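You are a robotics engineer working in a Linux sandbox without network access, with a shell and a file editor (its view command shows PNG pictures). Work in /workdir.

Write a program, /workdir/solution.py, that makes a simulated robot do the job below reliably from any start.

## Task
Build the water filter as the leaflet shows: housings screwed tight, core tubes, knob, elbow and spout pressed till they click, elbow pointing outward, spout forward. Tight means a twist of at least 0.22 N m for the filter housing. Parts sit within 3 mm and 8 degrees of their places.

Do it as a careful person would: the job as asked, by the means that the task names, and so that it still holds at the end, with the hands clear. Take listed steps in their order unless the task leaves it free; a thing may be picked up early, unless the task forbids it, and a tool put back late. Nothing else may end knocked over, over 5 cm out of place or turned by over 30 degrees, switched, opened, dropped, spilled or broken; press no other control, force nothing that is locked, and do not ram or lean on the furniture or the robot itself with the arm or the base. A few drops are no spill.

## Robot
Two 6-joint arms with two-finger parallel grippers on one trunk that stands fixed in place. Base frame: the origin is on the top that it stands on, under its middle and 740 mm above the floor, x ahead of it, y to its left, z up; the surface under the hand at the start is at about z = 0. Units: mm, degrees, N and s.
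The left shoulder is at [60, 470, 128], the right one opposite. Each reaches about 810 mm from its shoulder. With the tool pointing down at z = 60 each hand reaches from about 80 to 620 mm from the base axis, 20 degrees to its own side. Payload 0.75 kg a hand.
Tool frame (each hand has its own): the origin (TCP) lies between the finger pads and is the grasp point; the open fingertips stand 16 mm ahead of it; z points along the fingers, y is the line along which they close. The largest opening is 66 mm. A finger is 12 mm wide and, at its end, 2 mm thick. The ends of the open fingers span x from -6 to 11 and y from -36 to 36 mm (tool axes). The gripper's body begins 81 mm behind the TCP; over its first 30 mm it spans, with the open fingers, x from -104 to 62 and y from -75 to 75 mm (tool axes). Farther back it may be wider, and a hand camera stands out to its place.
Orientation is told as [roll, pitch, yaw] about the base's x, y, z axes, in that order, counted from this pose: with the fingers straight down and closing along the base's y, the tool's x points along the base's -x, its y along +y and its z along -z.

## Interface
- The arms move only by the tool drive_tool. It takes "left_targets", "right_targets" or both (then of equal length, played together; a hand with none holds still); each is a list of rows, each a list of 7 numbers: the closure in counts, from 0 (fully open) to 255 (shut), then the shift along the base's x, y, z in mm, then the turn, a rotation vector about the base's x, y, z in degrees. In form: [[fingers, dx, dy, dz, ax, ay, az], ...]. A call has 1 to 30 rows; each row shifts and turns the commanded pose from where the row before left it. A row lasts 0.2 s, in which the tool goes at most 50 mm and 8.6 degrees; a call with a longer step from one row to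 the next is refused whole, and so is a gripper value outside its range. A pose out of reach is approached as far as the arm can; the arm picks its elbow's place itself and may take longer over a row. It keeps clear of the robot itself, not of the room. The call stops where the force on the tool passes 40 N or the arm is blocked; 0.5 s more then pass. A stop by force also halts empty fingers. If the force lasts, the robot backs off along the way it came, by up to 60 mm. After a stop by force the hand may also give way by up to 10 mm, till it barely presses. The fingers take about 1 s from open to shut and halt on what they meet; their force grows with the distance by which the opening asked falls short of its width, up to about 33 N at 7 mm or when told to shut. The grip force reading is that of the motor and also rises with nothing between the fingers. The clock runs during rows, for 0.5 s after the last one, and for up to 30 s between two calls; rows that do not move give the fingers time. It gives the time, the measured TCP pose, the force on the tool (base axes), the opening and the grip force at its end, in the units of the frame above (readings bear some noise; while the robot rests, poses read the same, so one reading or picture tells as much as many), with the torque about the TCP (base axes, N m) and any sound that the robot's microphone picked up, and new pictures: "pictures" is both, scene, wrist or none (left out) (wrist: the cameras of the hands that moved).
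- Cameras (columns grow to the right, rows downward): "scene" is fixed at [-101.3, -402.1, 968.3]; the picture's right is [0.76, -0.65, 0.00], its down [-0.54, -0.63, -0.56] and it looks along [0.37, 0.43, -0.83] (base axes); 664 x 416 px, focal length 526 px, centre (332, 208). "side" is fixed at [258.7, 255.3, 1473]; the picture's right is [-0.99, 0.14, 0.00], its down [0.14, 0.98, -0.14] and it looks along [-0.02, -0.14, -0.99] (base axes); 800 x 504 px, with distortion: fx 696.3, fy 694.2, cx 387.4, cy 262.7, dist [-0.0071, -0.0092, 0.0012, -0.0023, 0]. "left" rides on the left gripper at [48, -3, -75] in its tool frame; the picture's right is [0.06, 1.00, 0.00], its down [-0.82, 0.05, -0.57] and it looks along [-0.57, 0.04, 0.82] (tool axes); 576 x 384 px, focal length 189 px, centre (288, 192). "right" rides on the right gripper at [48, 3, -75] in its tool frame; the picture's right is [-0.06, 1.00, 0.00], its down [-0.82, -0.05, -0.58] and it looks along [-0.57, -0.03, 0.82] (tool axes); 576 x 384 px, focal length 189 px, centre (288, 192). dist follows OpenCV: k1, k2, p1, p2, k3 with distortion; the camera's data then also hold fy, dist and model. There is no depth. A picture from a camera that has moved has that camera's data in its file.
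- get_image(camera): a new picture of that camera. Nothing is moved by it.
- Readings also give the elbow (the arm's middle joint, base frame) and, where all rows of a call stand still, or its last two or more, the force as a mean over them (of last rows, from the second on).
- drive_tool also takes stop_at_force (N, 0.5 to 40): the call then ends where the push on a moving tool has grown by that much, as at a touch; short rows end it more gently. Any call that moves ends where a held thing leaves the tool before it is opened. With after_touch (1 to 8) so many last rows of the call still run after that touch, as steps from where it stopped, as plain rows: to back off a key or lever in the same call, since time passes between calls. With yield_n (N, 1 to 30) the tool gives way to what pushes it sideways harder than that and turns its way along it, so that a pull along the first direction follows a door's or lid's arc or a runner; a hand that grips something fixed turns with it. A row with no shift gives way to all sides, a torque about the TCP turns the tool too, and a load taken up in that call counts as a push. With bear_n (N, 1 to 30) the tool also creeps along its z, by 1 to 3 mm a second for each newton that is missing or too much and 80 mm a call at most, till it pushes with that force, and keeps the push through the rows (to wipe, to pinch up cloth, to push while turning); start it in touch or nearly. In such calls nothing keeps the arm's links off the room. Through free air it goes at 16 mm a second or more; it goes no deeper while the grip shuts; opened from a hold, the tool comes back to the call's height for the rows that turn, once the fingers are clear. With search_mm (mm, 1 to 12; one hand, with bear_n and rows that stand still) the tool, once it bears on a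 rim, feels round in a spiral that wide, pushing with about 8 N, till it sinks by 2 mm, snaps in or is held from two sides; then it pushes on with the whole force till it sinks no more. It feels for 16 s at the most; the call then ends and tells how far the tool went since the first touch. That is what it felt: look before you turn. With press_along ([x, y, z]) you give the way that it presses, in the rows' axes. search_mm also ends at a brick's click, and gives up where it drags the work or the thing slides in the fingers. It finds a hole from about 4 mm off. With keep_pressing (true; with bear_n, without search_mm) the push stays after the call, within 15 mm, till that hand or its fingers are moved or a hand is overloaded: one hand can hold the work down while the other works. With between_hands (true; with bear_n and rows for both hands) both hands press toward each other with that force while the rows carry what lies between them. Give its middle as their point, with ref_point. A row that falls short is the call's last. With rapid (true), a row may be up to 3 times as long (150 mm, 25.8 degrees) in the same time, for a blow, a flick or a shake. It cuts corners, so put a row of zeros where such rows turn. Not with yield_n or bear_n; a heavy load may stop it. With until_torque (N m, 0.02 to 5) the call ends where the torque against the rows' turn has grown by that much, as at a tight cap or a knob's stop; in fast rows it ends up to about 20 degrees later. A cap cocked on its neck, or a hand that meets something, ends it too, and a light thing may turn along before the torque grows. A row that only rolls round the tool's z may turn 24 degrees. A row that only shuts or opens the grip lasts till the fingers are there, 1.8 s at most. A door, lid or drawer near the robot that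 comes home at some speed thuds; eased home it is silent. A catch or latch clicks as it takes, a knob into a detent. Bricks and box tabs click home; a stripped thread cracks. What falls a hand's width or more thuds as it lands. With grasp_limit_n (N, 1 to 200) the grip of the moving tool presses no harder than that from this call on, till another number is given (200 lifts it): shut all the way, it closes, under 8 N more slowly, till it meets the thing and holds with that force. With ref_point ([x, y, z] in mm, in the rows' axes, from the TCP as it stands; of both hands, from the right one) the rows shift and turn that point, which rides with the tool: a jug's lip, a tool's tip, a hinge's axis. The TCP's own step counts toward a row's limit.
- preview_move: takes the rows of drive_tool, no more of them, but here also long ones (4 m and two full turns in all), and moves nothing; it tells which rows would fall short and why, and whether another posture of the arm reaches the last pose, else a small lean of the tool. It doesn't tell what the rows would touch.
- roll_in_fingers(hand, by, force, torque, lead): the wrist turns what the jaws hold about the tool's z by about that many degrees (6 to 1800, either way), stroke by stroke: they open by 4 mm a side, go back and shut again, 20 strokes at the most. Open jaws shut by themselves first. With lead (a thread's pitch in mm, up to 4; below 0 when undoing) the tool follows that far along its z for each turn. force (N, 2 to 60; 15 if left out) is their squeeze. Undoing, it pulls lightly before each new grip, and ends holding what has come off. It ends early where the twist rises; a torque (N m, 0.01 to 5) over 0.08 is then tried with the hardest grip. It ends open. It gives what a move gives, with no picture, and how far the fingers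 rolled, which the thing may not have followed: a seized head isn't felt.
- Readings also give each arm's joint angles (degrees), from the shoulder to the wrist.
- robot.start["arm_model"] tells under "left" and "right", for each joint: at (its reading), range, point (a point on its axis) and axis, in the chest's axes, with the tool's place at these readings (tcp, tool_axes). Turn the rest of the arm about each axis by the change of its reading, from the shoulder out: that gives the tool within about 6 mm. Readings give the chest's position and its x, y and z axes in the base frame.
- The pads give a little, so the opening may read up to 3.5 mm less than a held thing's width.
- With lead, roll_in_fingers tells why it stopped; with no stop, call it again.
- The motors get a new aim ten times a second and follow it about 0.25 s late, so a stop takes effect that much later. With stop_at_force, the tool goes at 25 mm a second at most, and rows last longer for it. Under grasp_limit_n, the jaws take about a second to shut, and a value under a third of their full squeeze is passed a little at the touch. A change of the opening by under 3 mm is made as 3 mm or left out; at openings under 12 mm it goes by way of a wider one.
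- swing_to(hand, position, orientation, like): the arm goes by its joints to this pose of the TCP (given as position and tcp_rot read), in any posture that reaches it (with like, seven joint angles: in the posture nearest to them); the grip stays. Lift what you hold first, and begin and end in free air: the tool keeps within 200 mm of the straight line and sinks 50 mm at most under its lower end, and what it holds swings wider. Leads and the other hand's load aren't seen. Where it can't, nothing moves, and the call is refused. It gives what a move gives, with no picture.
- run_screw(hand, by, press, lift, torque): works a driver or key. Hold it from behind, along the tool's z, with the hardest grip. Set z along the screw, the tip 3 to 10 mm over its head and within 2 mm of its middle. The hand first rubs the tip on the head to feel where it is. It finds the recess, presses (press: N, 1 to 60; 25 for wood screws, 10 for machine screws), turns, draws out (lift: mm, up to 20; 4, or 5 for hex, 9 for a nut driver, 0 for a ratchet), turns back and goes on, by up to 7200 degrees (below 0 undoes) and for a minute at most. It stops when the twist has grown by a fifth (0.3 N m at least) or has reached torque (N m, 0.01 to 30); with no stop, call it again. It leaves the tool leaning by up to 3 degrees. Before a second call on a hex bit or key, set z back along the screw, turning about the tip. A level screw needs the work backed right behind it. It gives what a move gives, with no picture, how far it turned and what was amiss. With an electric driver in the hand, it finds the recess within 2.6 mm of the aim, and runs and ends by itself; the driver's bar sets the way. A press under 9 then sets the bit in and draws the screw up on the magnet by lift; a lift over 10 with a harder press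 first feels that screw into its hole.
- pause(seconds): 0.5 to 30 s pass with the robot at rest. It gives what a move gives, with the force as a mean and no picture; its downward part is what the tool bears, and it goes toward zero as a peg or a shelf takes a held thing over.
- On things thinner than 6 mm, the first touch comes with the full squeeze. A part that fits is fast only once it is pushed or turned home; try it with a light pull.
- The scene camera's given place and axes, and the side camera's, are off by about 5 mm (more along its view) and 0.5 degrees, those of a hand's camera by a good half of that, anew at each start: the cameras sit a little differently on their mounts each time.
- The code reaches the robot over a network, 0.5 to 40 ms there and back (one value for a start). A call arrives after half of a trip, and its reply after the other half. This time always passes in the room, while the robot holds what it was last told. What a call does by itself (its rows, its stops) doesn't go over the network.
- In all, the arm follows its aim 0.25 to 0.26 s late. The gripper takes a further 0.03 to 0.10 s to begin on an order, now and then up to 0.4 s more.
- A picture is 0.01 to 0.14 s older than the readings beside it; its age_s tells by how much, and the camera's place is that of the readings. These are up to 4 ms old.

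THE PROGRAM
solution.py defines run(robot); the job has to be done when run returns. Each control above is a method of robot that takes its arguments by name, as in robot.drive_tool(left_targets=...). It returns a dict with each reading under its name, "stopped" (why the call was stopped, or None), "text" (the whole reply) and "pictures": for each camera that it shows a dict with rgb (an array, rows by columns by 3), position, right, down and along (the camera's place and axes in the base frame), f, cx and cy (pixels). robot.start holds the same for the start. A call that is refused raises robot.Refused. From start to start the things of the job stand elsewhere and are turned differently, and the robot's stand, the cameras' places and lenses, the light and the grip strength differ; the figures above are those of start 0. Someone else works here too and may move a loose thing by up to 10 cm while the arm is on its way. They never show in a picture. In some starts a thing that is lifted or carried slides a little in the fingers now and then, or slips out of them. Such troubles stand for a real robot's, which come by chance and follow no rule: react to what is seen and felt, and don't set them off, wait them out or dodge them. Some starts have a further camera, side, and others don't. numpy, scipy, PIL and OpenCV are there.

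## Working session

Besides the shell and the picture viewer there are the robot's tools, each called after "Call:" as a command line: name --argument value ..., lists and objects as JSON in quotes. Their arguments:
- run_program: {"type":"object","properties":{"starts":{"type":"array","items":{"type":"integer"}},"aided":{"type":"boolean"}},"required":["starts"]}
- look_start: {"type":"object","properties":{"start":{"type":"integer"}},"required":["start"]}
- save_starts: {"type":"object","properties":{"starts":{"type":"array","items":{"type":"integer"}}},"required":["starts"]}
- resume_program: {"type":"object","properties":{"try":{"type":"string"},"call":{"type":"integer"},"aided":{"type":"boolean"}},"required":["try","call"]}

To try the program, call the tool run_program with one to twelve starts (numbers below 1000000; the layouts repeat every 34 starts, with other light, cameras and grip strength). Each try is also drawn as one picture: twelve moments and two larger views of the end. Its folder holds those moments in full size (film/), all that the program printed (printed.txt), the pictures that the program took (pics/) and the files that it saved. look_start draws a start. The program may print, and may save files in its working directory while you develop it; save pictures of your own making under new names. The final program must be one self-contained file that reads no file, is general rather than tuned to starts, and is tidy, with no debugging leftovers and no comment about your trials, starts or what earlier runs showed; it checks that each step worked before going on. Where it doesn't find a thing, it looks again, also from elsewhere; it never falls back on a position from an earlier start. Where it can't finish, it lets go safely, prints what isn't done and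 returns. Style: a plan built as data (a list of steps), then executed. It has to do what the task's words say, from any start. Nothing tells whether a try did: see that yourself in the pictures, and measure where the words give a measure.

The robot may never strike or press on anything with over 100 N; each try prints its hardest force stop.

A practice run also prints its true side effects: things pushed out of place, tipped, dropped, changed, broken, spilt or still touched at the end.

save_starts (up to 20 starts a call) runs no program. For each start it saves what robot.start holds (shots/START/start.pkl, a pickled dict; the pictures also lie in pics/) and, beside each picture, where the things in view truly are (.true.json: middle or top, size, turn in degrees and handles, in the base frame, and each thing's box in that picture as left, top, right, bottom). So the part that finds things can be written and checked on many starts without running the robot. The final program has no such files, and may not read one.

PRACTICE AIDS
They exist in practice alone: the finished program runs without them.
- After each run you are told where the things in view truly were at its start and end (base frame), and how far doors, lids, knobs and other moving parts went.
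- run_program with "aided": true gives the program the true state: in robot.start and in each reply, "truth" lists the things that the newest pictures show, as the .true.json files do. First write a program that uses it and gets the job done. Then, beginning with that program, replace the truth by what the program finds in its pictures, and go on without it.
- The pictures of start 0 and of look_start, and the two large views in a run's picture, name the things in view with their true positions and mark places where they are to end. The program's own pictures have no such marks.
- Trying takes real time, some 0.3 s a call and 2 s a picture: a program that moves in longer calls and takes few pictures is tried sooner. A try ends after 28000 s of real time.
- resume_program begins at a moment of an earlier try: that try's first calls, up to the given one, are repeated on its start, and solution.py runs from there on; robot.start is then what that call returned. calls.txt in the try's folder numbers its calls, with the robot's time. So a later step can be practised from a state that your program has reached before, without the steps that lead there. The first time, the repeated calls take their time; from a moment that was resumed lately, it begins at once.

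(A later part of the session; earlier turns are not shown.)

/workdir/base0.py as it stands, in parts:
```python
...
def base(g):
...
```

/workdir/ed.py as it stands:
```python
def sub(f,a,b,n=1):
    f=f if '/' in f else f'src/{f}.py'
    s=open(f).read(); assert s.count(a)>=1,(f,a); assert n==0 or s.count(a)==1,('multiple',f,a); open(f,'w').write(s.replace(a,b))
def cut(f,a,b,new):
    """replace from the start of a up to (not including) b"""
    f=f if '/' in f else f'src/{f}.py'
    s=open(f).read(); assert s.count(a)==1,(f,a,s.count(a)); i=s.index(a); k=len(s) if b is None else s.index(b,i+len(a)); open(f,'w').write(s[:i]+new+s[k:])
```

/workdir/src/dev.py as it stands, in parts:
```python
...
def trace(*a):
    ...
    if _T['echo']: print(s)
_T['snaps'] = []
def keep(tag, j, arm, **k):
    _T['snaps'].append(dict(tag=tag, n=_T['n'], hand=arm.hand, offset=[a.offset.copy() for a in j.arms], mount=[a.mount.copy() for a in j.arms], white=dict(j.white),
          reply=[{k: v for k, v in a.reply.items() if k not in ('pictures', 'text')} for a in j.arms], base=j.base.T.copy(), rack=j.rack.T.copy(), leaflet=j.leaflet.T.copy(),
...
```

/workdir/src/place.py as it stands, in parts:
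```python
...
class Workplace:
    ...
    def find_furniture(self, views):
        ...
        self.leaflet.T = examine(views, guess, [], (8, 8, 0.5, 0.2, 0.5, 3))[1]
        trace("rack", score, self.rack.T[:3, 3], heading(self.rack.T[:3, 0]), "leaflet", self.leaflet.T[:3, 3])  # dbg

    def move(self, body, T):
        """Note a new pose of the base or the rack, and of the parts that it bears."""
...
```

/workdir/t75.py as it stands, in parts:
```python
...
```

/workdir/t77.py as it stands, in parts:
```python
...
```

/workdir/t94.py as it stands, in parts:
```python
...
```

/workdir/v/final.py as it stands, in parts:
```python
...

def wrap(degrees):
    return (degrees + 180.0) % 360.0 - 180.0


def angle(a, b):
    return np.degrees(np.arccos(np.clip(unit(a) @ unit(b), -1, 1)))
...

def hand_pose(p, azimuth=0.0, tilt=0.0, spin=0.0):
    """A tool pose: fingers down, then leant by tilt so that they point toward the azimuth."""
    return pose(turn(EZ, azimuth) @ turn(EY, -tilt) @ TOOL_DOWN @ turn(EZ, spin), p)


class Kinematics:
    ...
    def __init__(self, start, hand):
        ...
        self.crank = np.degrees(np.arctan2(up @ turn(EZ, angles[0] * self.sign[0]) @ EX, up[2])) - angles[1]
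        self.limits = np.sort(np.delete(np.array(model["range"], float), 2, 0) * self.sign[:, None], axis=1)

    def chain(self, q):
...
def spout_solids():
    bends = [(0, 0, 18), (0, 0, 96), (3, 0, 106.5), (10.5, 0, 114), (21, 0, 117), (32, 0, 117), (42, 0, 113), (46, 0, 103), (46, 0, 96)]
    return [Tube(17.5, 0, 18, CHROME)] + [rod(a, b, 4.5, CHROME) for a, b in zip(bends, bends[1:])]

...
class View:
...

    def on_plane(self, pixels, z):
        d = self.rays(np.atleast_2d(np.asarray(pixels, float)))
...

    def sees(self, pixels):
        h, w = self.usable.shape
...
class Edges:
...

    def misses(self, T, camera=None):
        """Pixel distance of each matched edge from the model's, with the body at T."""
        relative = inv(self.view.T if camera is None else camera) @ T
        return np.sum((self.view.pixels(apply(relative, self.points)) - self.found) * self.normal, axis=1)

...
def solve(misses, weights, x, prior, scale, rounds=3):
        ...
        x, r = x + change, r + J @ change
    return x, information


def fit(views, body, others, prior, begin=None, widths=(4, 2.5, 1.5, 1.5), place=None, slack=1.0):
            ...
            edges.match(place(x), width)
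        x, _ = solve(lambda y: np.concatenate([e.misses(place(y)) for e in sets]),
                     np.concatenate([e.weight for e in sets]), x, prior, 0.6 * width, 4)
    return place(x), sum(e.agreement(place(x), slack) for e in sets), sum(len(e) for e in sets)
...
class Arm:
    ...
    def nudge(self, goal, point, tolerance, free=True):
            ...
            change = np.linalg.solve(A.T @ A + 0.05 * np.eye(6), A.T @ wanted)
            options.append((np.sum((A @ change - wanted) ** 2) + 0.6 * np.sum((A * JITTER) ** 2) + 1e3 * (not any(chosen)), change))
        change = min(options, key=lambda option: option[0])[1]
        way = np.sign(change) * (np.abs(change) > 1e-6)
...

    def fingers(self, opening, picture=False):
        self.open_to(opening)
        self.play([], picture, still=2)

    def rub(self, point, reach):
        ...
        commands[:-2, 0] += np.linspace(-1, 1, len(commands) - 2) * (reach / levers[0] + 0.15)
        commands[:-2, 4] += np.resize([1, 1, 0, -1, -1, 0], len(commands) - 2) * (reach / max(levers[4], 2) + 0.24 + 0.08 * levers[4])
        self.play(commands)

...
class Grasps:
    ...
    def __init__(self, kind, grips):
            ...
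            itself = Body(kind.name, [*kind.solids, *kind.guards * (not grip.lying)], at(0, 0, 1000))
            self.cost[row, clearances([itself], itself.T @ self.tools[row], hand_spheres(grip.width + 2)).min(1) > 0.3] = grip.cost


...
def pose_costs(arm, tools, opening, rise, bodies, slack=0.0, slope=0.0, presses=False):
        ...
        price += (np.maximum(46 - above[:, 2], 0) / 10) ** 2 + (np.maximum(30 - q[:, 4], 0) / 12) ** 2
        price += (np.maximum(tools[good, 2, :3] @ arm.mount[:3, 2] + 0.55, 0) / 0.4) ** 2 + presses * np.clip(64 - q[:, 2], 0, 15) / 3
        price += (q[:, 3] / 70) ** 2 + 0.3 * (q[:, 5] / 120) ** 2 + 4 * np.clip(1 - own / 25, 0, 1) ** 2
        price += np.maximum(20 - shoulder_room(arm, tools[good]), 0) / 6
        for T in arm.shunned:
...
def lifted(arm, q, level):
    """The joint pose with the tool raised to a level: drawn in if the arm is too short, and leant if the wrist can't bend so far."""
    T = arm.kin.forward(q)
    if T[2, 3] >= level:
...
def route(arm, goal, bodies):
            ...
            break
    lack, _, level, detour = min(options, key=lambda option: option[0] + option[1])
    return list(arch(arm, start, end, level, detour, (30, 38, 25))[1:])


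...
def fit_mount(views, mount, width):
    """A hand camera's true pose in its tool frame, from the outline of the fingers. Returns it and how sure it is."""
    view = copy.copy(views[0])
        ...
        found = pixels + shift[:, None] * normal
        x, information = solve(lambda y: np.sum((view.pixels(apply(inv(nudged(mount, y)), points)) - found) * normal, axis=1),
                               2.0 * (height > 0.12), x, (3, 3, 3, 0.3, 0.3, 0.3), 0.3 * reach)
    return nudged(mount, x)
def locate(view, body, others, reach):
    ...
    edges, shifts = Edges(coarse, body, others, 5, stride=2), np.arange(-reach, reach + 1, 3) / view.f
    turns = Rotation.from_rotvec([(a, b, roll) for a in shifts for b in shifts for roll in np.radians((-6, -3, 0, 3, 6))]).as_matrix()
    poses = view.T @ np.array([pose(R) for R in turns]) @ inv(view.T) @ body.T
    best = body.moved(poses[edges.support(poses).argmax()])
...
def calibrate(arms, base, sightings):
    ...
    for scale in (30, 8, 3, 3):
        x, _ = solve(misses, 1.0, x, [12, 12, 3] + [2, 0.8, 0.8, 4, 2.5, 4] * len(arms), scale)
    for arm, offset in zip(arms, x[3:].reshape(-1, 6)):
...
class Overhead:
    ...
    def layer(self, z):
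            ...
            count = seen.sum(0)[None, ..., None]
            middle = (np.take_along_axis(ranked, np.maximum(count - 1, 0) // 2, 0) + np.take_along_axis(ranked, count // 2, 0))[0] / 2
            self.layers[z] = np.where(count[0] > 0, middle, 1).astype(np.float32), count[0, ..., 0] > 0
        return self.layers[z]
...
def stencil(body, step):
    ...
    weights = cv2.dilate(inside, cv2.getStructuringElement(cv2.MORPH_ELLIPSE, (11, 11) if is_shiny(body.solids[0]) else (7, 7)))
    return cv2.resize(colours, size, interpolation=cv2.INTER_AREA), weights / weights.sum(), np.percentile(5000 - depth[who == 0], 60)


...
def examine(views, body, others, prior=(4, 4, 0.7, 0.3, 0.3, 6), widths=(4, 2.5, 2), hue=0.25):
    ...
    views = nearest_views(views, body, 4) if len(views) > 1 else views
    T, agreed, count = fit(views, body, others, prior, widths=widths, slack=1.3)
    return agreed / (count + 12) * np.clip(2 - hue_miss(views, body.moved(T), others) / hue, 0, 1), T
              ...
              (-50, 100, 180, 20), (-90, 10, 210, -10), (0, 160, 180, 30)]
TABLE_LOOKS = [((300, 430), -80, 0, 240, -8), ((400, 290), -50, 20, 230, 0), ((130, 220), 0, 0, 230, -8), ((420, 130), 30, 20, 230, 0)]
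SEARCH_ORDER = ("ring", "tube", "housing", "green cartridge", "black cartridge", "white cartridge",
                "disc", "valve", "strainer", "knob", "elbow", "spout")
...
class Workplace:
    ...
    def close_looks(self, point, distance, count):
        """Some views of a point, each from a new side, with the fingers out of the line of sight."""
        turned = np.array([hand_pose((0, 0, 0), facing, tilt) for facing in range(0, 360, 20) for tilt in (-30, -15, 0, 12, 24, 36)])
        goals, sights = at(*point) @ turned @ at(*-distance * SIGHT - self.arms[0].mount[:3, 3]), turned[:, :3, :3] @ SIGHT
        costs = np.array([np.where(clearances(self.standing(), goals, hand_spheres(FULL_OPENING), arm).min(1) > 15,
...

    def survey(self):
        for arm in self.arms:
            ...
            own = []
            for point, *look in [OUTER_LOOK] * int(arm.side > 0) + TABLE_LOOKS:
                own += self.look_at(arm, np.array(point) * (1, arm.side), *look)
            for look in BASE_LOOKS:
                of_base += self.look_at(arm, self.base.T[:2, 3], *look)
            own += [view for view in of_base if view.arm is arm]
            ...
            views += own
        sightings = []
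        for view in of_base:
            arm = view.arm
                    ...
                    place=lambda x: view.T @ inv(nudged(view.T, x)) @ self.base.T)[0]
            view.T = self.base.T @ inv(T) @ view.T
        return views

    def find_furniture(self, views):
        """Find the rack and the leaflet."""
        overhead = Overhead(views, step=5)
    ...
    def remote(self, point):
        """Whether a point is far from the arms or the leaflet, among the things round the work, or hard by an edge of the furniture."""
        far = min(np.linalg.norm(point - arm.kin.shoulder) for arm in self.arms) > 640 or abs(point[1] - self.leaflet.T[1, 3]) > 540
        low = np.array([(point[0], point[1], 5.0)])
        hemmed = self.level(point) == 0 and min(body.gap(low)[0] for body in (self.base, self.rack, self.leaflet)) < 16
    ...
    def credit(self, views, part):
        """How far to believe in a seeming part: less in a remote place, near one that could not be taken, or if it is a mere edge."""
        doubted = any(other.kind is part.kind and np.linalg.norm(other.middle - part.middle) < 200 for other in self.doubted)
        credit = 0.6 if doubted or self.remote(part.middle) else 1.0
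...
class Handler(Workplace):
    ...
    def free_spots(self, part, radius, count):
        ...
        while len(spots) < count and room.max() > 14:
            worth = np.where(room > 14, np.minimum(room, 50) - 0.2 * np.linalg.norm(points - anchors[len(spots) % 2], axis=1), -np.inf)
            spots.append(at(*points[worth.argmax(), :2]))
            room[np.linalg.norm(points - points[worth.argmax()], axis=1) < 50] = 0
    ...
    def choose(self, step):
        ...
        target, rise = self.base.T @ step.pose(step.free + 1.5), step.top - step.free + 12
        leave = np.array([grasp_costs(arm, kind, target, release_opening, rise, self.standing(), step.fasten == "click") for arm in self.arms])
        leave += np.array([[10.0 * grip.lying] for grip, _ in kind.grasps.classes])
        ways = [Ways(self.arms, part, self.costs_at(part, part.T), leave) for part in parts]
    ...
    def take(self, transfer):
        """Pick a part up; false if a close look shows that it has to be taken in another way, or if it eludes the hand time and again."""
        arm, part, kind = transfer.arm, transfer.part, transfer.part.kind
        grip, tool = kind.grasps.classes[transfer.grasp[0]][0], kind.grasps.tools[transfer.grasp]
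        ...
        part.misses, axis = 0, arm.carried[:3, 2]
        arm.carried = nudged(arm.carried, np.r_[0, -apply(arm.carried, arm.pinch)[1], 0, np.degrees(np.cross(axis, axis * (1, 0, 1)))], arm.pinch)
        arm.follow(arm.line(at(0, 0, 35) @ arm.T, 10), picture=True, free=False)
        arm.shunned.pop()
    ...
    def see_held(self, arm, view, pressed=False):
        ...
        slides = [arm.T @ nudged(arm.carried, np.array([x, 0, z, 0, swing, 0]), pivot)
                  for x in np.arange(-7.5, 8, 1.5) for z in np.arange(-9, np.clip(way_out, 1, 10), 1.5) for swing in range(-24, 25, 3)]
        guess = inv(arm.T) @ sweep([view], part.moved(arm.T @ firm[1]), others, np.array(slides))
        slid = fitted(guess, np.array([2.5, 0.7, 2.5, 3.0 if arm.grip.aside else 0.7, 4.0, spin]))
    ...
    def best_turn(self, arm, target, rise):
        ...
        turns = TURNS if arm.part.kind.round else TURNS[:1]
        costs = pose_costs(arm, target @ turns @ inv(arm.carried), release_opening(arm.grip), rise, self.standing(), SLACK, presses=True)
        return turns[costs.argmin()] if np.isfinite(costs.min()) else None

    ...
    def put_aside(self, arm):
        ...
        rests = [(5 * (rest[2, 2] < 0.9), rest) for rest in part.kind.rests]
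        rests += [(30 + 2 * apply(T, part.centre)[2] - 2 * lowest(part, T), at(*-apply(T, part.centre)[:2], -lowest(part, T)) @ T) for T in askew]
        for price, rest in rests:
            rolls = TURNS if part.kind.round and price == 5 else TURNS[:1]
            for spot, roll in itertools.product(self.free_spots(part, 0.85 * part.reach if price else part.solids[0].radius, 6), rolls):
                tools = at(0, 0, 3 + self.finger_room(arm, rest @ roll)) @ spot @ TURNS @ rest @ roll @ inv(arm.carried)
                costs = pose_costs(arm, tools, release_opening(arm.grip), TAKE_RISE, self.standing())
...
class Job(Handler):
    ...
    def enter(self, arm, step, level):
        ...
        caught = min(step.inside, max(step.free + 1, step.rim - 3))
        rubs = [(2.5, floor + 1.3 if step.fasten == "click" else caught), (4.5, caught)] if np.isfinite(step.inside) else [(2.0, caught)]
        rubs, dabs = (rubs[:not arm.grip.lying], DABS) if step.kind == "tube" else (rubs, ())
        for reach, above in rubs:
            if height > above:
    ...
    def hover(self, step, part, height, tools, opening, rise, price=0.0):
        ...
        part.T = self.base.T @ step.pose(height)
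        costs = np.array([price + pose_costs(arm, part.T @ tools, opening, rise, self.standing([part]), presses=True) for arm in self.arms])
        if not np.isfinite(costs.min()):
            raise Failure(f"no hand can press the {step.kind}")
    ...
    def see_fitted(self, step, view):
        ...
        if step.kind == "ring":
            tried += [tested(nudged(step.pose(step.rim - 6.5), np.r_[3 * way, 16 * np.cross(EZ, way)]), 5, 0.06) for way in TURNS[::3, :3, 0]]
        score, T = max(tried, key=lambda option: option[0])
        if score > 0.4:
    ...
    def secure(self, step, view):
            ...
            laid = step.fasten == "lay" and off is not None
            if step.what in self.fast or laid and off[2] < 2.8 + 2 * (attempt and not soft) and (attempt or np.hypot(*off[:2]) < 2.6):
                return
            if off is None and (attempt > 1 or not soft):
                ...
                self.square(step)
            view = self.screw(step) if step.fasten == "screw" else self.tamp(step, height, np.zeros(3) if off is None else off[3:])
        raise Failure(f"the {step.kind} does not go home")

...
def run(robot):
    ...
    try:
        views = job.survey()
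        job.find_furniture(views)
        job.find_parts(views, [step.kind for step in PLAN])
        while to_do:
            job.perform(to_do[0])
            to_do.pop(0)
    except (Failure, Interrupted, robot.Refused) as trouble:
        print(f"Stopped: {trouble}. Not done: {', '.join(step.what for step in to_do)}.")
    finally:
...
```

```bash
cd /workdir && python - <<'EOF'
from ed import *
# dead code
sub('kin','''def wrap(degrees):
    return (degrees + 180.0) % 360.0 - 180.0


''','')
sub('dev',"_T['snaps'] = []\n","_T['snaps'] = []\ndef wrap(degrees): return (degrees + 180.0) % 360.0 - 180.0\n")
sub('kin','''        self.limits = np.sort(np.delete(np.array(model["range"], float), 2, 0) * self.sign[:, None], axis=1)\n''','')
cut('view','    def on_plane(','    def sees(','')
sub('plan','''    lack, _, level, detour = min(options, key=lambda option: option[0] + option[1])
    if lack > 30 or detour: trace("route", round(lack), len(options), round(level), len(detour))  # dbg
''','''    level, detour = min(options, key=lambda option: option[0] + option[1])[2:]
''')
sub('sight',' Returns it and how sure it is."""','"""')
sub('sight','''        x, information = solve(lambda y: np.sum((view.pixels(apply(inv(nudged(mount, y)), points)) - found) * normal, axis=1),
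                               2.0 * (height > 0.12), x, (3, 3, 3, 0.3, 0.3, 0.3), 0.3 * reach)''','''        x = solve(lambda y: np.sum((view.pixels(apply(inv(nudged(mount, y)), points)) - found) * normal, axis=1),
                  2.0 * (height > 0.12), x, (3, 3, 3, 0.3, 0.3, 0.3), 0.3 * reach)''')
sub('sight','x, _ = solve(misses,','x = solve(misses,')
sub('view','''        x, _ = solve(lambda y: np.concatenate([e.misses(place(y)) for e in sets]),
                     np.concatenate''','''        x = solve(lambda y: np.concatenate([e.misses(place(y)) for e in sets]),
                  np.concatenate''')
sub('view','    return x, information\n','    return x\n')
# looking again for the base and the rack
cut('place','    def survey(self):','        sightings = []\n','''    def table_views(self, arm, scatter):
        """Views of an arm's half of the table, from places that vary by so much."""
        views = []
        for point, *look in [OUTER_LOOK] * int(arm.side > 0) + TABLE_LOOKS:
            views += self.look_at(arm, np.array(point) * (1, arm.side) + self.chance.uniform(-scatter, scatter, 2), *look)
        return views

    def explore(self, needed):
        """Find the base, the rack, the leaflet and the parts; with fresh looks from elsewhere if the first do not tell."""
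        for arm in self.arms:
            arm.swing(self.parking(arm))
        views = []
        for scatter in (0, 40, 60):
            views, sighted = self.survey(views, scatter)
            if sighted and self.find_furniture(views):
                return self.find_parts(views, needed)
        raise Failure("the base or the rack is not to be seen")

    def survey(self, earlier, scatter):
        """Look at the table and the base, and set the arms and cameras right by the latter.
        Returns the views, and whether each arm has seen the base often enough."""
        self.park(self.arms)
        fixed = self.fixed_views()
        self.base.T = candidates(Overhead(fixed + earlier, step=5), self.base.moved(np.eye(4)), range(0, 360, 5), 1)[0][1]
        trace("base", 1.0, self.base.T[:3, 3], heading(self.base.T[:3, 0]))  # dbg
        views, of_base = list(fixed), []
        for arm in self.arms:
            own = self.table_views(arm, scatter)
            for look in BASE_LOOKS:
                of_base += self.look_at(arm, self.base.T[:2, 3], *look)
            own += [view for view in of_base if view.arm is arm]
            self.white[arm.hand] = table_colour(own)
            for view in own:
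                view.balance(self.white[arm.hand])
            arm.mount = fit_mount(own, arm.mount, arm.width)
            views += own
''')
sub('place','''            view.T = self.base.T @ inv(T) @ view.T
        return views
''','''            view.T = self.base.T @ inv(T) @ view.T
        return views, all(sum(s[0] is arm for s in sightings) >= 3 for arm in self.arms)
''')
sub('place','"""Find the rack and the leaflet."""','"""Find the rack and the leaflet. Returns whether the rack shows clearly."""')
sub('place','''"leaflet", self.leaflet.T[:3, 3])  # dbg
''','''"leaflet", self.leaflet.T[:3, 3])  # dbg
        return score > 0.25
''')
sub('place','''            for point, *look in [OUTER_LOOK] * int(arm.side > 0) + TABLE_LOOKS:
                views += self.look_at(arm, np.array(point) * (1, arm.side) + self.chance.uniform(-40, 40, 2), *look)
            views += self.look_at(arm, self.base.T[:2, 3], *BASE_LOOKS[0])
''','''            views += self.table_views(arm, 40) + self.look_at(arm, self.base.T[:2, 3], *BASE_LOOKS[0])
''')
sub('steps','''        views = job.survey()
        job.find_furniture(views)
        job.find_parts(views, [step.kind for step in PLAN])
''','''        job.explore([step.kind for step in PLAN])
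''')
sub('steps','except (Failure, Interrupted, robot.Refused) as trouble:\n','except Exception as trouble:\n        print(traceback.format_exc()[-900:])  # dbg\n')
# long lines
sub('parts','(10.5, 0, 114), (21, 0, 117), (32, 0, 117),','(10.5, 0, 114), (21, 0, 117),\n             (32, 0, 117),')
sub('arm','''            options.append((np.sum((A @ change - wanted) ** 2) + 0.6 * np.sum((A * JITTER) ** 2) + 1e3 * (not any(chosen)), change))
''','''            cost = np.sum((A @ change - wanted) ** 2) + 0.6 * np.sum((A * JITTER) ** 2) + 1e3 * (not any(chosen))
            options.append((cost, change))
''')
sub('arm','''        commands[:-2, 4] += np.resize([1, 1, 0, -1, -1, 0], len(commands) - 2) * (reach / max(levers[4], 2) + 0.24 + 0.08 * levers[4])
''','''        zigzag = np.resize([1, 1, 0, -1, -1, 0], len(commands) - 2)
        commands[:-2, 4] += zigzag * (reach / max(levers[4], 2) + 0.24 + 0.08 * levers[4])
''')
sub('plan','''            self.cost[row, clearances([itself], itself.T @ self.tools[row], hand_spheres(grip.width + 2)).min(1) > 0.3] = grip.cost
''','''            gaps = clearances([itself], itself.T @ self.tools[row], hand_spheres(grip.width + 2))
            self.cost[row, gaps.min(1) > 0.3] = grip.cost
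''')
sub('plan',''' / 0.4) ** 2 + presses * np.clip(64 - q[:, 2], 0, 15) / 3
''',''' / 0.4) ** 2
        price += presses * np.clip(64 - q[:, 2], 0, 15) / 3
''')
sub('plan','''raised to a level: drawn in if the arm is too short, and leant if the wrist can't bend so far."""''','''raised to a level:\n    drawn in if the arm is too short, and leant if the wrist can't bend so far."""''')
sub('sight','''    turns = Rotation.from_rotvec([(a, b, roll) for a in shifts for b in shifts for roll in np.radians((-6, -3, 0, 3, 6))]).as_matrix()
''','''    turns = Rotation.from_rotvec(list(itertools.product(shifts, shifts, np.radians((-6, -3, 0, 3, 6))))).as_matrix()
''')
sub('find','''            middle = (np.take_along_axis(ranked, np.maximum(count - 1, 0) // 2, 0) + np.take_along_axis(ranked, count // 2, 0))[0] / 2
''','''            middle = sum(np.take_along_axis(ranked, k // 2, 0)[0] for k in (np.maximum(count - 1, 0), count)) / 2
''')
sub('find','''    return cv2.resize(colours, size, interpolation=cv2.INTER_AREA), weights / weights.sum(), np.percentile(5000 - depth[who == 0], 60)
''','''    height = np.percentile(5000 - depth[who == 0], 60)
    return cv2.resize(colours, size, interpolation=cv2.INTER_AREA), weights / weights.sum(), height
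''')
sub('place','-50, 20, 230, 0), ((130, 220)','-50, 20, 230, 0),\n               ((130, 220)')
sub('place','''for facing in range(0, 360, 20) for tilt in (-30, -15, 0, 12, 24, 36)])''','''for facing in range(0, 360, 20)\n                           for tilt in (-30, -15, 0, 12, 24, 36)])''')
sub('place','''among the things round the work, or hard by an edge of the furniture."""''','''among the things round the work,\n        or hard by an edge of the furniture."""''')
sub('place','''        far = min(np.linalg.norm(point - arm.kin.shoulder) for arm in self.arms) > 640 or abs(point[1] - self.leaflet.T[1, 3]) > 540
''','''        reach = min(np.linalg.norm(point - arm.kin.shoulder) for arm in self.arms)
        far = reach > 640 or abs(point[1] - self.leaflet.T[1, 3]) > 540
''')
sub('place','''near one that could not be taken, or if it is a mere edge."""''','''near one that could not be taken,\n        or if it is a mere edge."""''')
sub('job','''            worth = np.where(room > 14, np.minimum(room, 50) - 0.2 * np.linalg.norm(points - anchors[len(spots) % 2], axis=1), -np.inf)
''','''            away = np.linalg.norm(points - anchors[len(spots) % 2], axis=1)
            worth = np.where(room > 14, np.minimum(room, 50) - 0.2 * away, -np.inf)
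''')
sub('job','''self.standing(), step.fasten == "click") for arm in self.arms])''','''self.standing(), step.fasten == "click")\n                          for arm in self.arms])''')
sub('job','''taken in another way, or if it eludes the hand time and again."""''','''taken in another way,\n        or if it eludes the hand time and again."""''')
sub('job','''        arm.carried = nudged(arm.carried, np.r_[0, -apply(arm.carried, arm.pinch)[1], 0, np.degrees(np.cross(axis, axis * (1, 0, 1)))], arm.pinch)
''','''        centring = np.r_[0, -apply(arm.carried, arm.pinch)[1], 0, np.degrees(np.cross(axis, axis * (1, 0, 1)))]
        arm.carried = nudged(arm.carried, centring, arm.pinch)
''')
sub('job','''np.clip(way_out, 1, 10), 1.5) for swing''','''np.clip(way_out, 1, 10), 1.5)\n                  for swing''')
sub('job','''        costs = pose_costs(arm, target @ turns @ inv(arm.carried), release_opening(arm.grip), rise, self.standing(), SLACK, presses=True)
''','''        tools = target @ turns @ inv(arm.carried)
        costs = pose_costs(arm, tools, release_opening(arm.grip), rise, self.standing(), SLACK, presses=True)
''')
sub('job','''        rests += [(30 + 2 * apply(T, part.centre)[2] - 2 * lowest(part, T), at(*-apply(T, part.centre)[:2], -lowest(part, T)) @ T) for T in askew]
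''','''        for T in askew:
            middle, bottom = apply(T, part.centre), lowest(part, T)
            rests.append((30 + 2 * (middle[2] - bottom), at(*-middle[:2], -bottom) @ T))
''')
sub('job','''            for spot, roll in itertools.product(self.free_spots(part, 0.85 * part.reach if price else part.solids[0].radius, 6), rolls):
''','''            spots = self.free_spots(part, 0.85 * part.reach if price else part.solids[0].radius, 6)
            for spot, roll in itertools.product(spots, rolls):
''')
sub('job','''        rubs = [(2.5, floor + 1.3 if step.fasten == "click" else caught), (4.5, caught)] if np.isfinite(step.inside) else [(2.0, caught)]
''','''        rubs = [(2.5, floor + 1.3 if step.fasten == "click" else caught), (4.5, caught)]
        rubs = rubs if np.isfinite(step.inside) else [(2.0, caught)]
''')
sub('job','''self.standing([part]), presses=True) for arm in self.arms])''','''self.standing([part]), presses=True)\n                          for arm in self.arms])''')
sub('job','''5, 0.06) for way in TURNS[::3, :3, 0]]''','''5, 0.06)\n                      for way in TURNS[::3, :3, 0]]''')
sub('job','''            if step.what in self.fast or laid and off[2] < 2.8 + 2 * (attempt and not soft) and (attempt or np.hypot(*off[:2]) < 2.6):
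''','''            home = laid and off[2] < 2.8 + 2 * (attempt and not soft) and (attempt or np.hypot(*off[:2]) < 2.6)
            if home or step.what in self.fast:
''')
sub('job','''            view = self.screw(step) if step.fasten == "screw" else self.tamp(step, height, np.zeros(3) if off is None else off[3:])
''','''            tilt = np.zeros(3) if off is None else off[3:]
            view = self.screw(step) if step.fasten == "screw" else self.tamp(step, height, tilt)
''')
EOF
grep -n "solve(\|\.sign\b\|begin" src/*.py | grep -v "^src/d" | cut -c1-170; python build.py final; python lint.py; grep -ln "on_plane\|survey()" lab.py res.py audit.py t94.py t75.py t77.py only*.py
```

```text
src/arm.py:40:        self.side = np.sign(self.kin.shoulder[1])
src/arm.py:100:            share = np.where(np.where(moved, way, np.sign(beyond)) == edge, 1.0, 0.4)
src/arm.py:165:            new = np.where(np.abs(change) > 0.08, np.sign(change), np.where(np.abs(ahead) > 0.12, np.sign(ahead), way))
src/arm.py:194:            change = np.linalg.solve(A.T @ A + 0.05 * np.eye(6), A.T @ wanted)
src/arm.py:198:        way = np.sign(change) * (np.abs(change) > 1e-6)
src/job.py:51:        """Note that a part has to be looked for, beginning near a point."""
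src/kin.py:84:        self.sign = np.array([1, 1, 1, 1, 1, 1.0]) if hand == "right" else np.array([-1, 1, 1, -1, 1, -1.0])
src/kin.py:90:        self.crank = np.degrees(np.arctan2(up @ turn(EZ, angles[0] * self.sign[0]) @ EX, up[2])) - angles[1]
src/shapes.py:82:        return t, np.tile(self.colour, (len(d), 1)), -np.eye(3)[face] * np.sign(d)
src/sight.py:61:        x = solve(lambda y: np.sum((view.pixels(apply(inv(nudged(mount, y)), points)) - found) * normal, axis=1),
src/sight.py:89:        x = solve(misses, 1.0, x, [12, 12, 3] + [2, 0.8, 0.8, 4, 2.5, 4] * len(arms), scale)
src/view.py:155:def solve(misses, weights, x, prior, scale, rounds=3):
src/view.py:164:        change = -np.linalg.solve(information, J.T @ (w * r) + known @ x)
src/view.py:169:def fit(views, body, others, prior, begin=None, widths=(4, 2.5, 1.5, 1.5), place=None, slack=1.0):
src/view.py:172:    x = np.zeros(len(prior)) if begin is None else begin
src/view.py:180:        x = solve(lambda y: np.concatenate([e.misses(place(y)) for e in sets]),
2540 lines
unused def run 2530
unused arg outline eye 223
unused arg gap within 1330
lines 2540 >120: 55 >130: 0 >140: 0 max 130
2431             print(f"The {step.what} does not show clearly in its place, but it is nowhere else.")
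2538         print(f"Stopped: {trouble}. Not done: {', '.join(step.what for step in to_do)}.")
lab.py
only.py
only2.py
only3.py
```

```bash
cd /workdir && python - <<'EOF'
from ed import *
sub('view','prior, begin=None, widths','prior, widths')
sub('view','x = np.zeros(len(prior)) if begin is None else begin','x = np.zeros(len(prior))')
sub('kin','''        self.sign = np.array([1, 1, 1, 1, 1, 1.0]) if hand == "right" else np.array([-1, 1, 1, -1, 1, -1.0])\n''','')
sub('kin','''        self.crank = np.degrees(np.arctan2(up @ turn(EZ, angles[0] * self.sign[0]) @ EX, up[2])) - angles[1]''','''        ahead = turn(EZ, angles[0] if hand == "right" else -angles[0]) @ EX
        self.crank = np.degrees(np.arctan2(up @ ahead, up[2])) - angles[1]''')
EOF
python build.py final; cat >> lint.py <<'EOF'
calls=collections.defaultdict(list)
for n in ast.walk(tree):
    if isinstance(n,ast.Call):
        calls[n.func.id if isinstance(n.func,ast.Name) else getattr(n.func,'attr','')].append(n)
for f in ast.walk(tree):
    if isinstance(f,ast.FunctionDef) and f.args.defaults and not f.name.startswith('__'):
        args=[a.arg for a in f.args.args if a.arg!='self']
        for k,a in list(enumerate(args))[len(args)-len(f.args.defaults):]:
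            if not any(len(c.args)>k or any(isinstance(x,ast.Starred) for x in c.args) or any(w.arg==a for w in c.keywords) for c in calls[f.name]): print('never passed',f.name,a)
EOF
python lint.py; cat lab.py | head -60; cat only.py res.py
```

```text
2540 lines
unused def run 2530
unused arg outline eye 223
unused arg gap within 1330
lines 2540 >120: 55 >130: 0 >140: 0 max 130
2431             print(f"The {step.what} does not show clearly in its place, but it is nowhere else.")
2538         print(f"Stopped: {trouble}. Not done: {', '.join(step.what for step in to_do)}.")
never passed hand_pose spin
never passed misses camera
never passed fingers picture
"""offline: exec(open('lab.py').read())"""
import build,sys,os,json,glob
exec(compile(build.source(),'built','exec'))
open('built','w').write(build.source())
exec(open('src/dv.py').read())
from truth import things
def shot(s): return pickle.load(open(f'shots/{s}/start.pkl','rb'))
def rundir(r):
    if isinstance(r,int): r=f'{r:03d}'
    g=sorted(glob.glob(f'runs/{r}*')); return g[0]
class Done(BaseException): pass
class Replay:
    class Refused(Exception): pass
    def __init__(s,d,upto=10**9):
        s.d=d;s.L=pickle.load(open(d+'/log.pkl','rb'));s.i=0;s.upto=upto;s.files={}
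        F={}
        for f in sorted(glob.glob(d+'/pics/*.png'),key=lambda f:int(os.path.basename(f).split('_')[0])): F.setdefault(os.path.basename(f)[:-4].split('_')[1],[]).append(f)
        for i,(n,k,r,t) in enumerate(s.L):
            for c in (r.get('pictures') or {}): s.files[i,c]=F[c].pop(0)
        s.start=s.get(0)
    def get(s,i):
        r=dict(s.L[i][2])
        if r.get('pictures'): r['pictures']={c:{**p,'rgb':cv2.imread(s.files[i,c])[:,:,::-1]} for c,p in r['pictures'].items()}
        return r
    def __getattr__(s,n):
        def g(**k):
            s.i+=1;_T['n']=s.i
            if s.i>=len(s.L) or s.i>s.upto: raise Done()
            if s.L[s.i][0]!=n: print('DIVERGED',s.i,n,s.L[s.i][0]); raise Done()
            if 'refused' in s.L[s.i][2]: raise s.Refused(s.L[s.i][2]['refused'])
            return s.get(s.i)
        return g
def rgb8(im,gain=150): return np.clip(np.nan_to_num(im[:,:,::-1])*gain,0,255).astype('uint8')
def zoom(v,p,r_mm,bodies=(),others=(),size=260,gain=140):
    p=np.array(p,float);uv=v.project(p);r=v.f/max(apply(inv(v.T),p)[2],20)*r_mm;k=size/2/r
    im=np.clip(cv2.warpAffine(v.image[:,:,::-1]*(0.6+.4*v.usable[...,None]).astype('f4'),np.array([[k,0,size/2-uv[0]*k],[0,k,size/2-uv[1]*k]]),(size,size),flags=cv2.INTER_CUBIC)*gain,0,255).astype('uint8')
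    for b in bodies:
        e=Edges(v,b,[o for o in list(bodies)+list(others) if o is not b])
        if not len(e): continue
        e.match(b.T,1.5);ok=(e.weight>.2)&(abs(e.misses(b.T))<1.2)
        for q,o in zip((v.project(apply(b.T,e.points))-uv)*k+size/2,ok): cv2.circle(im,(int(q[0]*8),int(q[1]*8)),7,(0,255,0) if o else (0,0,255),-1,cv2.LINE_AA,3)
    return im
def jobfor(s):
    j=Job(Replay(rundir(SURV[s])));S=Surroundings.__new__(Surroundings);P,j.base.T,j.rack.T,j.leaflet.T,S.__dict__=pickle.load(open(f"v/found{s}.pkl","rb"));j.surroundings=[S,*behind_leaflet(j.leaflet.T)];j.parts=[Part(KINDS[n],T) for n,T in P];return j
def surveyed(run):
    f=f'v/sv_{run}.pkl'
    j=Job(Replay(rundir(run)));V=j.survey()
    return j,V
SURV={0:'010_start0',6:'010_start6',10:'010_start10',13:'010_start13',18:'010_start18',23:'010_start23',27:'010_start27',30:'010_start30',2:'012_start2',9:'012_start9'}
def snaps(run): return pickle.load(open(rundir(run)+'/snaps.pkl','rb'))
_R={}
def restore(run,s):
    """job, arm, view at a snapshot"""
    if run not in _R: R=Replay(rundir(run));_R[run]=(R,Job(R))
    R,j=_R[run];j.white=s['white'];j.base.T,j.rack.T,j.leaflet.T=s['base'].copy(),s['rack'],s['leaflet']
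    j.parts=[Part(KINDS[n],T.copy()) for n,T,_ in s['parts']]
    for p,(_,_,seat) in zip(j.parts,s['parts']): p.seat=seat
    for a,o,m,r in zip(j.arms,s['offset'],s['mount'],s['reply']): a.offset,a.mount,a.reply,a.part=o,m,r,None
    arm=next(a for a in j.arms if a.hand==s['hand'])
    if s['held']: k,g,arm.pinch,arm.carried=s['held'];arm.part=j.parts[k];arm.grip=Grip(**{f:g[f] for f in g if f in Grip.__dataclass_fields__})


def main(robot):
    job = Job(robot)
    views = job.survey()
    job.find_furniture(views)
    job.find_parts(views, [step.kind for step in PLAN])
    print(*[l[:150] for l in _T['lines'] if 'discover spout' in l], sep='\n')
    to_do = [s for s in PLAN if s.kind in ('knob', 'spout')]
    while to_do: job.skipping(to_do)
    job.leave()
"""res.py run call test.py : builds solution.py for resume_program, with the job's state of that moment; test.py defines test(job)"""
import sys,pickle,base64,zlib,subprocess,glob
run,call,body=sys.argv[1],int(sys.argv[2]),sys.argv[3]
d=glob.glob(f'runs/{run}')[0];L=pickle.load(open(d+'/log.pkl','rb'));S=pickle.load(open(d+'/snaps.pkl','rb'))
s=[x for x in S if x['n']<=call][-1]
blob=base64.b64encode(zlib.compress(pickle.dumps((L[0][2],s),2))).decode()
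open('v/res_main.py','w').write(f'''

{open(body).read()}

def main(robot):
    import base64, zlib
    start, s = pickle.loads(zlib.decompress(base64.b64decode("{blob}")))
    now, robot.start = robot.start, start
    j = Job(robot)
    j.white = s['white']; j.base.T, j.rack.T, j.leaflet.T = s['base'], s['rack'], s['leaflet']
    j.parts = [Part(KINDS[n], T) for n, T, _ in s['parts']]
    for p, (_, _, seat) in zip(j.parts, s['parts']):
        p.seat = seat
        for st in PLAN:
            if seat is not None and st.kind == p.name and np.allclose(seat, st.pose(st.seat)): j.fitted[st.what] = p; j.fast.add(st.what)
    for a, o, m in zip(j.arms, s['offset'], s['mount']):
        a.offset, a.mount, a.reply = o, m, now
        a.aim = a.kin.forward(a.q - a.offset + a.lag(a.q, 0)); a.open_to(a.width); a.resync()
    o = Overhead(j.fixed_views(), step=5); o.explain(j.things() + j.fixtures)
    j.surroundings = [Surroundings(o), *behind_leaflet(j.leaflet.T)]
    test(j)
''')
subprocess.run(['python','build.py','v/res_main.py'])
```

```bash
cd /workdir && python - <<'EOF'
from ed import *
sub('kin','def hand_pose(p, azimuth=0.0, tilt=0.0, spin=0.0):','def hand_pose(p, azimuth=0.0, tilt=0.0):')
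sub('kin',' @ TOOL_DOWN @ turn(EZ, spin), p)',' @ TOOL_DOWN, p)')
sub('view','def misses(self, T, camera=None):','def misses(self, T):')
sub('view','''        relative = inv(self.view.T if camera is None else camera) @ T
        return np.sum((self.view.pixels(apply(relative, self.points)) - self.found) * self.normal, axis=1)''','''        return np.sum((self.view.pixels(apply(inv(self.view.T) @ T, self.points)) - self.found) * self.normal, axis=1)''')
sub('arm','def fingers(self, opening, picture=False):\n        self.open_to(opening)\n        self.play([], picture, still=2)','def fingers(self, opening):\n        self.open_to(opening)\n        self.play([], still=2)')
EOF
cat > only4.py <<'EOF'


def main(robot):
    job = Job(robot)
    real, n = job.find_furniture, []
    def first_fails(views):
        n.append(1); ok = real(views); return ok and len(n) > 1
    job.find_furniture = first_fails
    job.explore([step.kind for step in PLAN])
    print(*[l[:170] for l in _T['lines'] if '] rack' in l or '] base 1.00' in l or 'calibrated 14' in l or 'mount' in l], sep='\n')
    print(len(job.parts), 'parts')
    to_do = [s for s in PLAN if s.kind in ('knob',)]
    while to_do: job.skipping(to_do)
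    job.leave()
EOF
python build.py final; python lint.py; python build.py only4.py
```

```text
2539 lines
unused def run 2529
unused arg outline eye 223
unused arg gap within 1329
lines 2539 >120: 55 >130: 0 >140: 0 max 130
2430             print(f"The {step.what} does not show clearly in its place, but it is nowhere else.")
2537         print(f"Stopped: {trouble}. Not done: {', '.join(step.what for step in to_do)}.")
2666 lines
```

Call:
run_program --starts '[103]'

```text
start 103: the program ran to its end; ended at 246 s after 95 calls; force stops 0; side effects: none; picture: runs/035_start103/film.png
truly, at the start (base frame, mm): filter base middle [322.0, 69.0, 29.0], turned -85.0 degrees; seal ring middle [234.0, 398.0, 19.0], turned -82.0 degrees; white cartridge middle [178.0, 39.0, 35.0], turned 36.0 degrees; top disc middle [112.0, 156.0, 8.0], turned -80.0 degrees; seal ring middle [328.0, 411.0, 19.0], turned -82.0 degrees; black cartridge middle [292.0, -140.0, 35.0], turned 172.0 degrees; top disc middle [475.0, 92.0, 8.0], turned -172.0 degrees; seal ring middle [422.0, 424.0, 19.0], turned -82.0 degrees; green cartridge middle [102.0, 23.0, 35.0], turned -105.0 degrees; top disc middle [472.0, -21.0, 8.0], turned -135.0 degrees; inlet strainer middle [217.0, -66.0, 9.0], turned -86.0 degrees; check valve middle [426.0, -84.0, 9.0], turned -67.0 degrees; core tube middle [231.0, 310.0, 62.0], turned -82.0 degrees; filter housing middle [141.0, -204.0, 28.0], turned -177.0 degrees; core tube middle [285.0, 317.0, 62.0], turned -82.0 degrees; filter housing middle [357.0, -229.0, 28.0], turned 88.0 degrees
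truly, at the end (base frame, mm): filter base middle [322.0, 69.0, 29.0], turned -85.0 degrees; seal ring middle [234.0, 398.0, 19.0], turned -82.0 degrees; white cartridge middle [178.0, 39.0, 35.0], turned 36.0 degrees; top disc middle [112.0, 156.0, 8.0], turned -80.0 degrees; seal ring middle [328.0, 411.0, 19.0], turned -82.0 degrees; black cartridge middle [292.0, -140.0, 35.0], turned 172.0 degrees; top disc middle [475.0, 92.0, 8.0], turned -172.0 degrees; seal ring middle [422.0, 424.0, 19.0], turned -82.0 degrees; green cartridge middle [102.0, 23.0, 35.0], turned -105.0 degrees; top disc middle [472.0, -21.0, 8.0], turned -135.0 degrees; inlet strainer middle [217.0, -66.0, 9.0], turned -86.0 degrees; check valve middle [426.0, -84.0, 9.0], turned -67.0 degrees; core tube middle [231.0, 310.0, 62.0], turned -82.0 degrees; filter housing middle [141.0, -204.0, 28.0], turned -177.0 degrees; core tube middle [285.0, 317.0, 62.0], turned -82.0 degrees; filter housing middle [357.0, -229.0, 28.0], turned 88.0 degrees
[4] base 1.00 [325.  70.   0.] -85.00
[16] mount [-1.18  3.4   1.56 -0.42 -0.09  0.17] 0.97
[28] mount [-0.83  1.99 -0.92  0.06  0.16  0.29] 0.99
[28] calibrated 14 [-0.05 -0.34  0.1  -1.59  0.12 -0.23  4.45  1.01 -0.77  2.69  0.63 -0.46 -5.38 -0.87  5.4 ] [0.46 0.5  0.64 0.44 1.02 0.32]
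[28] rack 0.61 [330.96 371.35   1.25] -81.74 leaflet [534.61  67.95  -1.51]
[31] base 1.00 [320.  70.   0.] -85.00
[43] mount [ 0.02 -0.1   0.06 -0.07 -0.04 -0.02] 0.97
[55] mount [-0.06  0.13 -0.03  0.07  0.06  0.05] 0.97
[55] calibrated 14 [-0.09 -0.49  0.14 -1.53  0.12 -0.23  4.41  0.95 -0.66  2.64  0.51 -0.26 -5.35 -1.09  5.26] [0.45 0.61 0.73 0.63 0.98 0.45]
[55] rack 0.74 [331.11 371.45   0.23] -82.17 leaflet [534.21  67.22  -1.26]
20 parts
calls 95 real 243 cpu 27
```

```bash
cd /workdir && cp -r src old/src_036 && python build.py final && python lint.py && md5sum solution.py && cp solution.py old/final_036.py
```

```text
2539 lines
unused def run 2529
unused arg outline eye 223
unused arg gap within 1329
lines 2539 >120: 55 >130: 0 >140: 0 max 130
2430             print(f"The {step.what} does not show clearly in its place, but it is nowhere else.")
2537         print(f"Stopped: {trouble}. Not done: {', '.join(step.what for step in to_do)}.")
d9484f1434015406045c27d2d3f8c69f  solution.py
```

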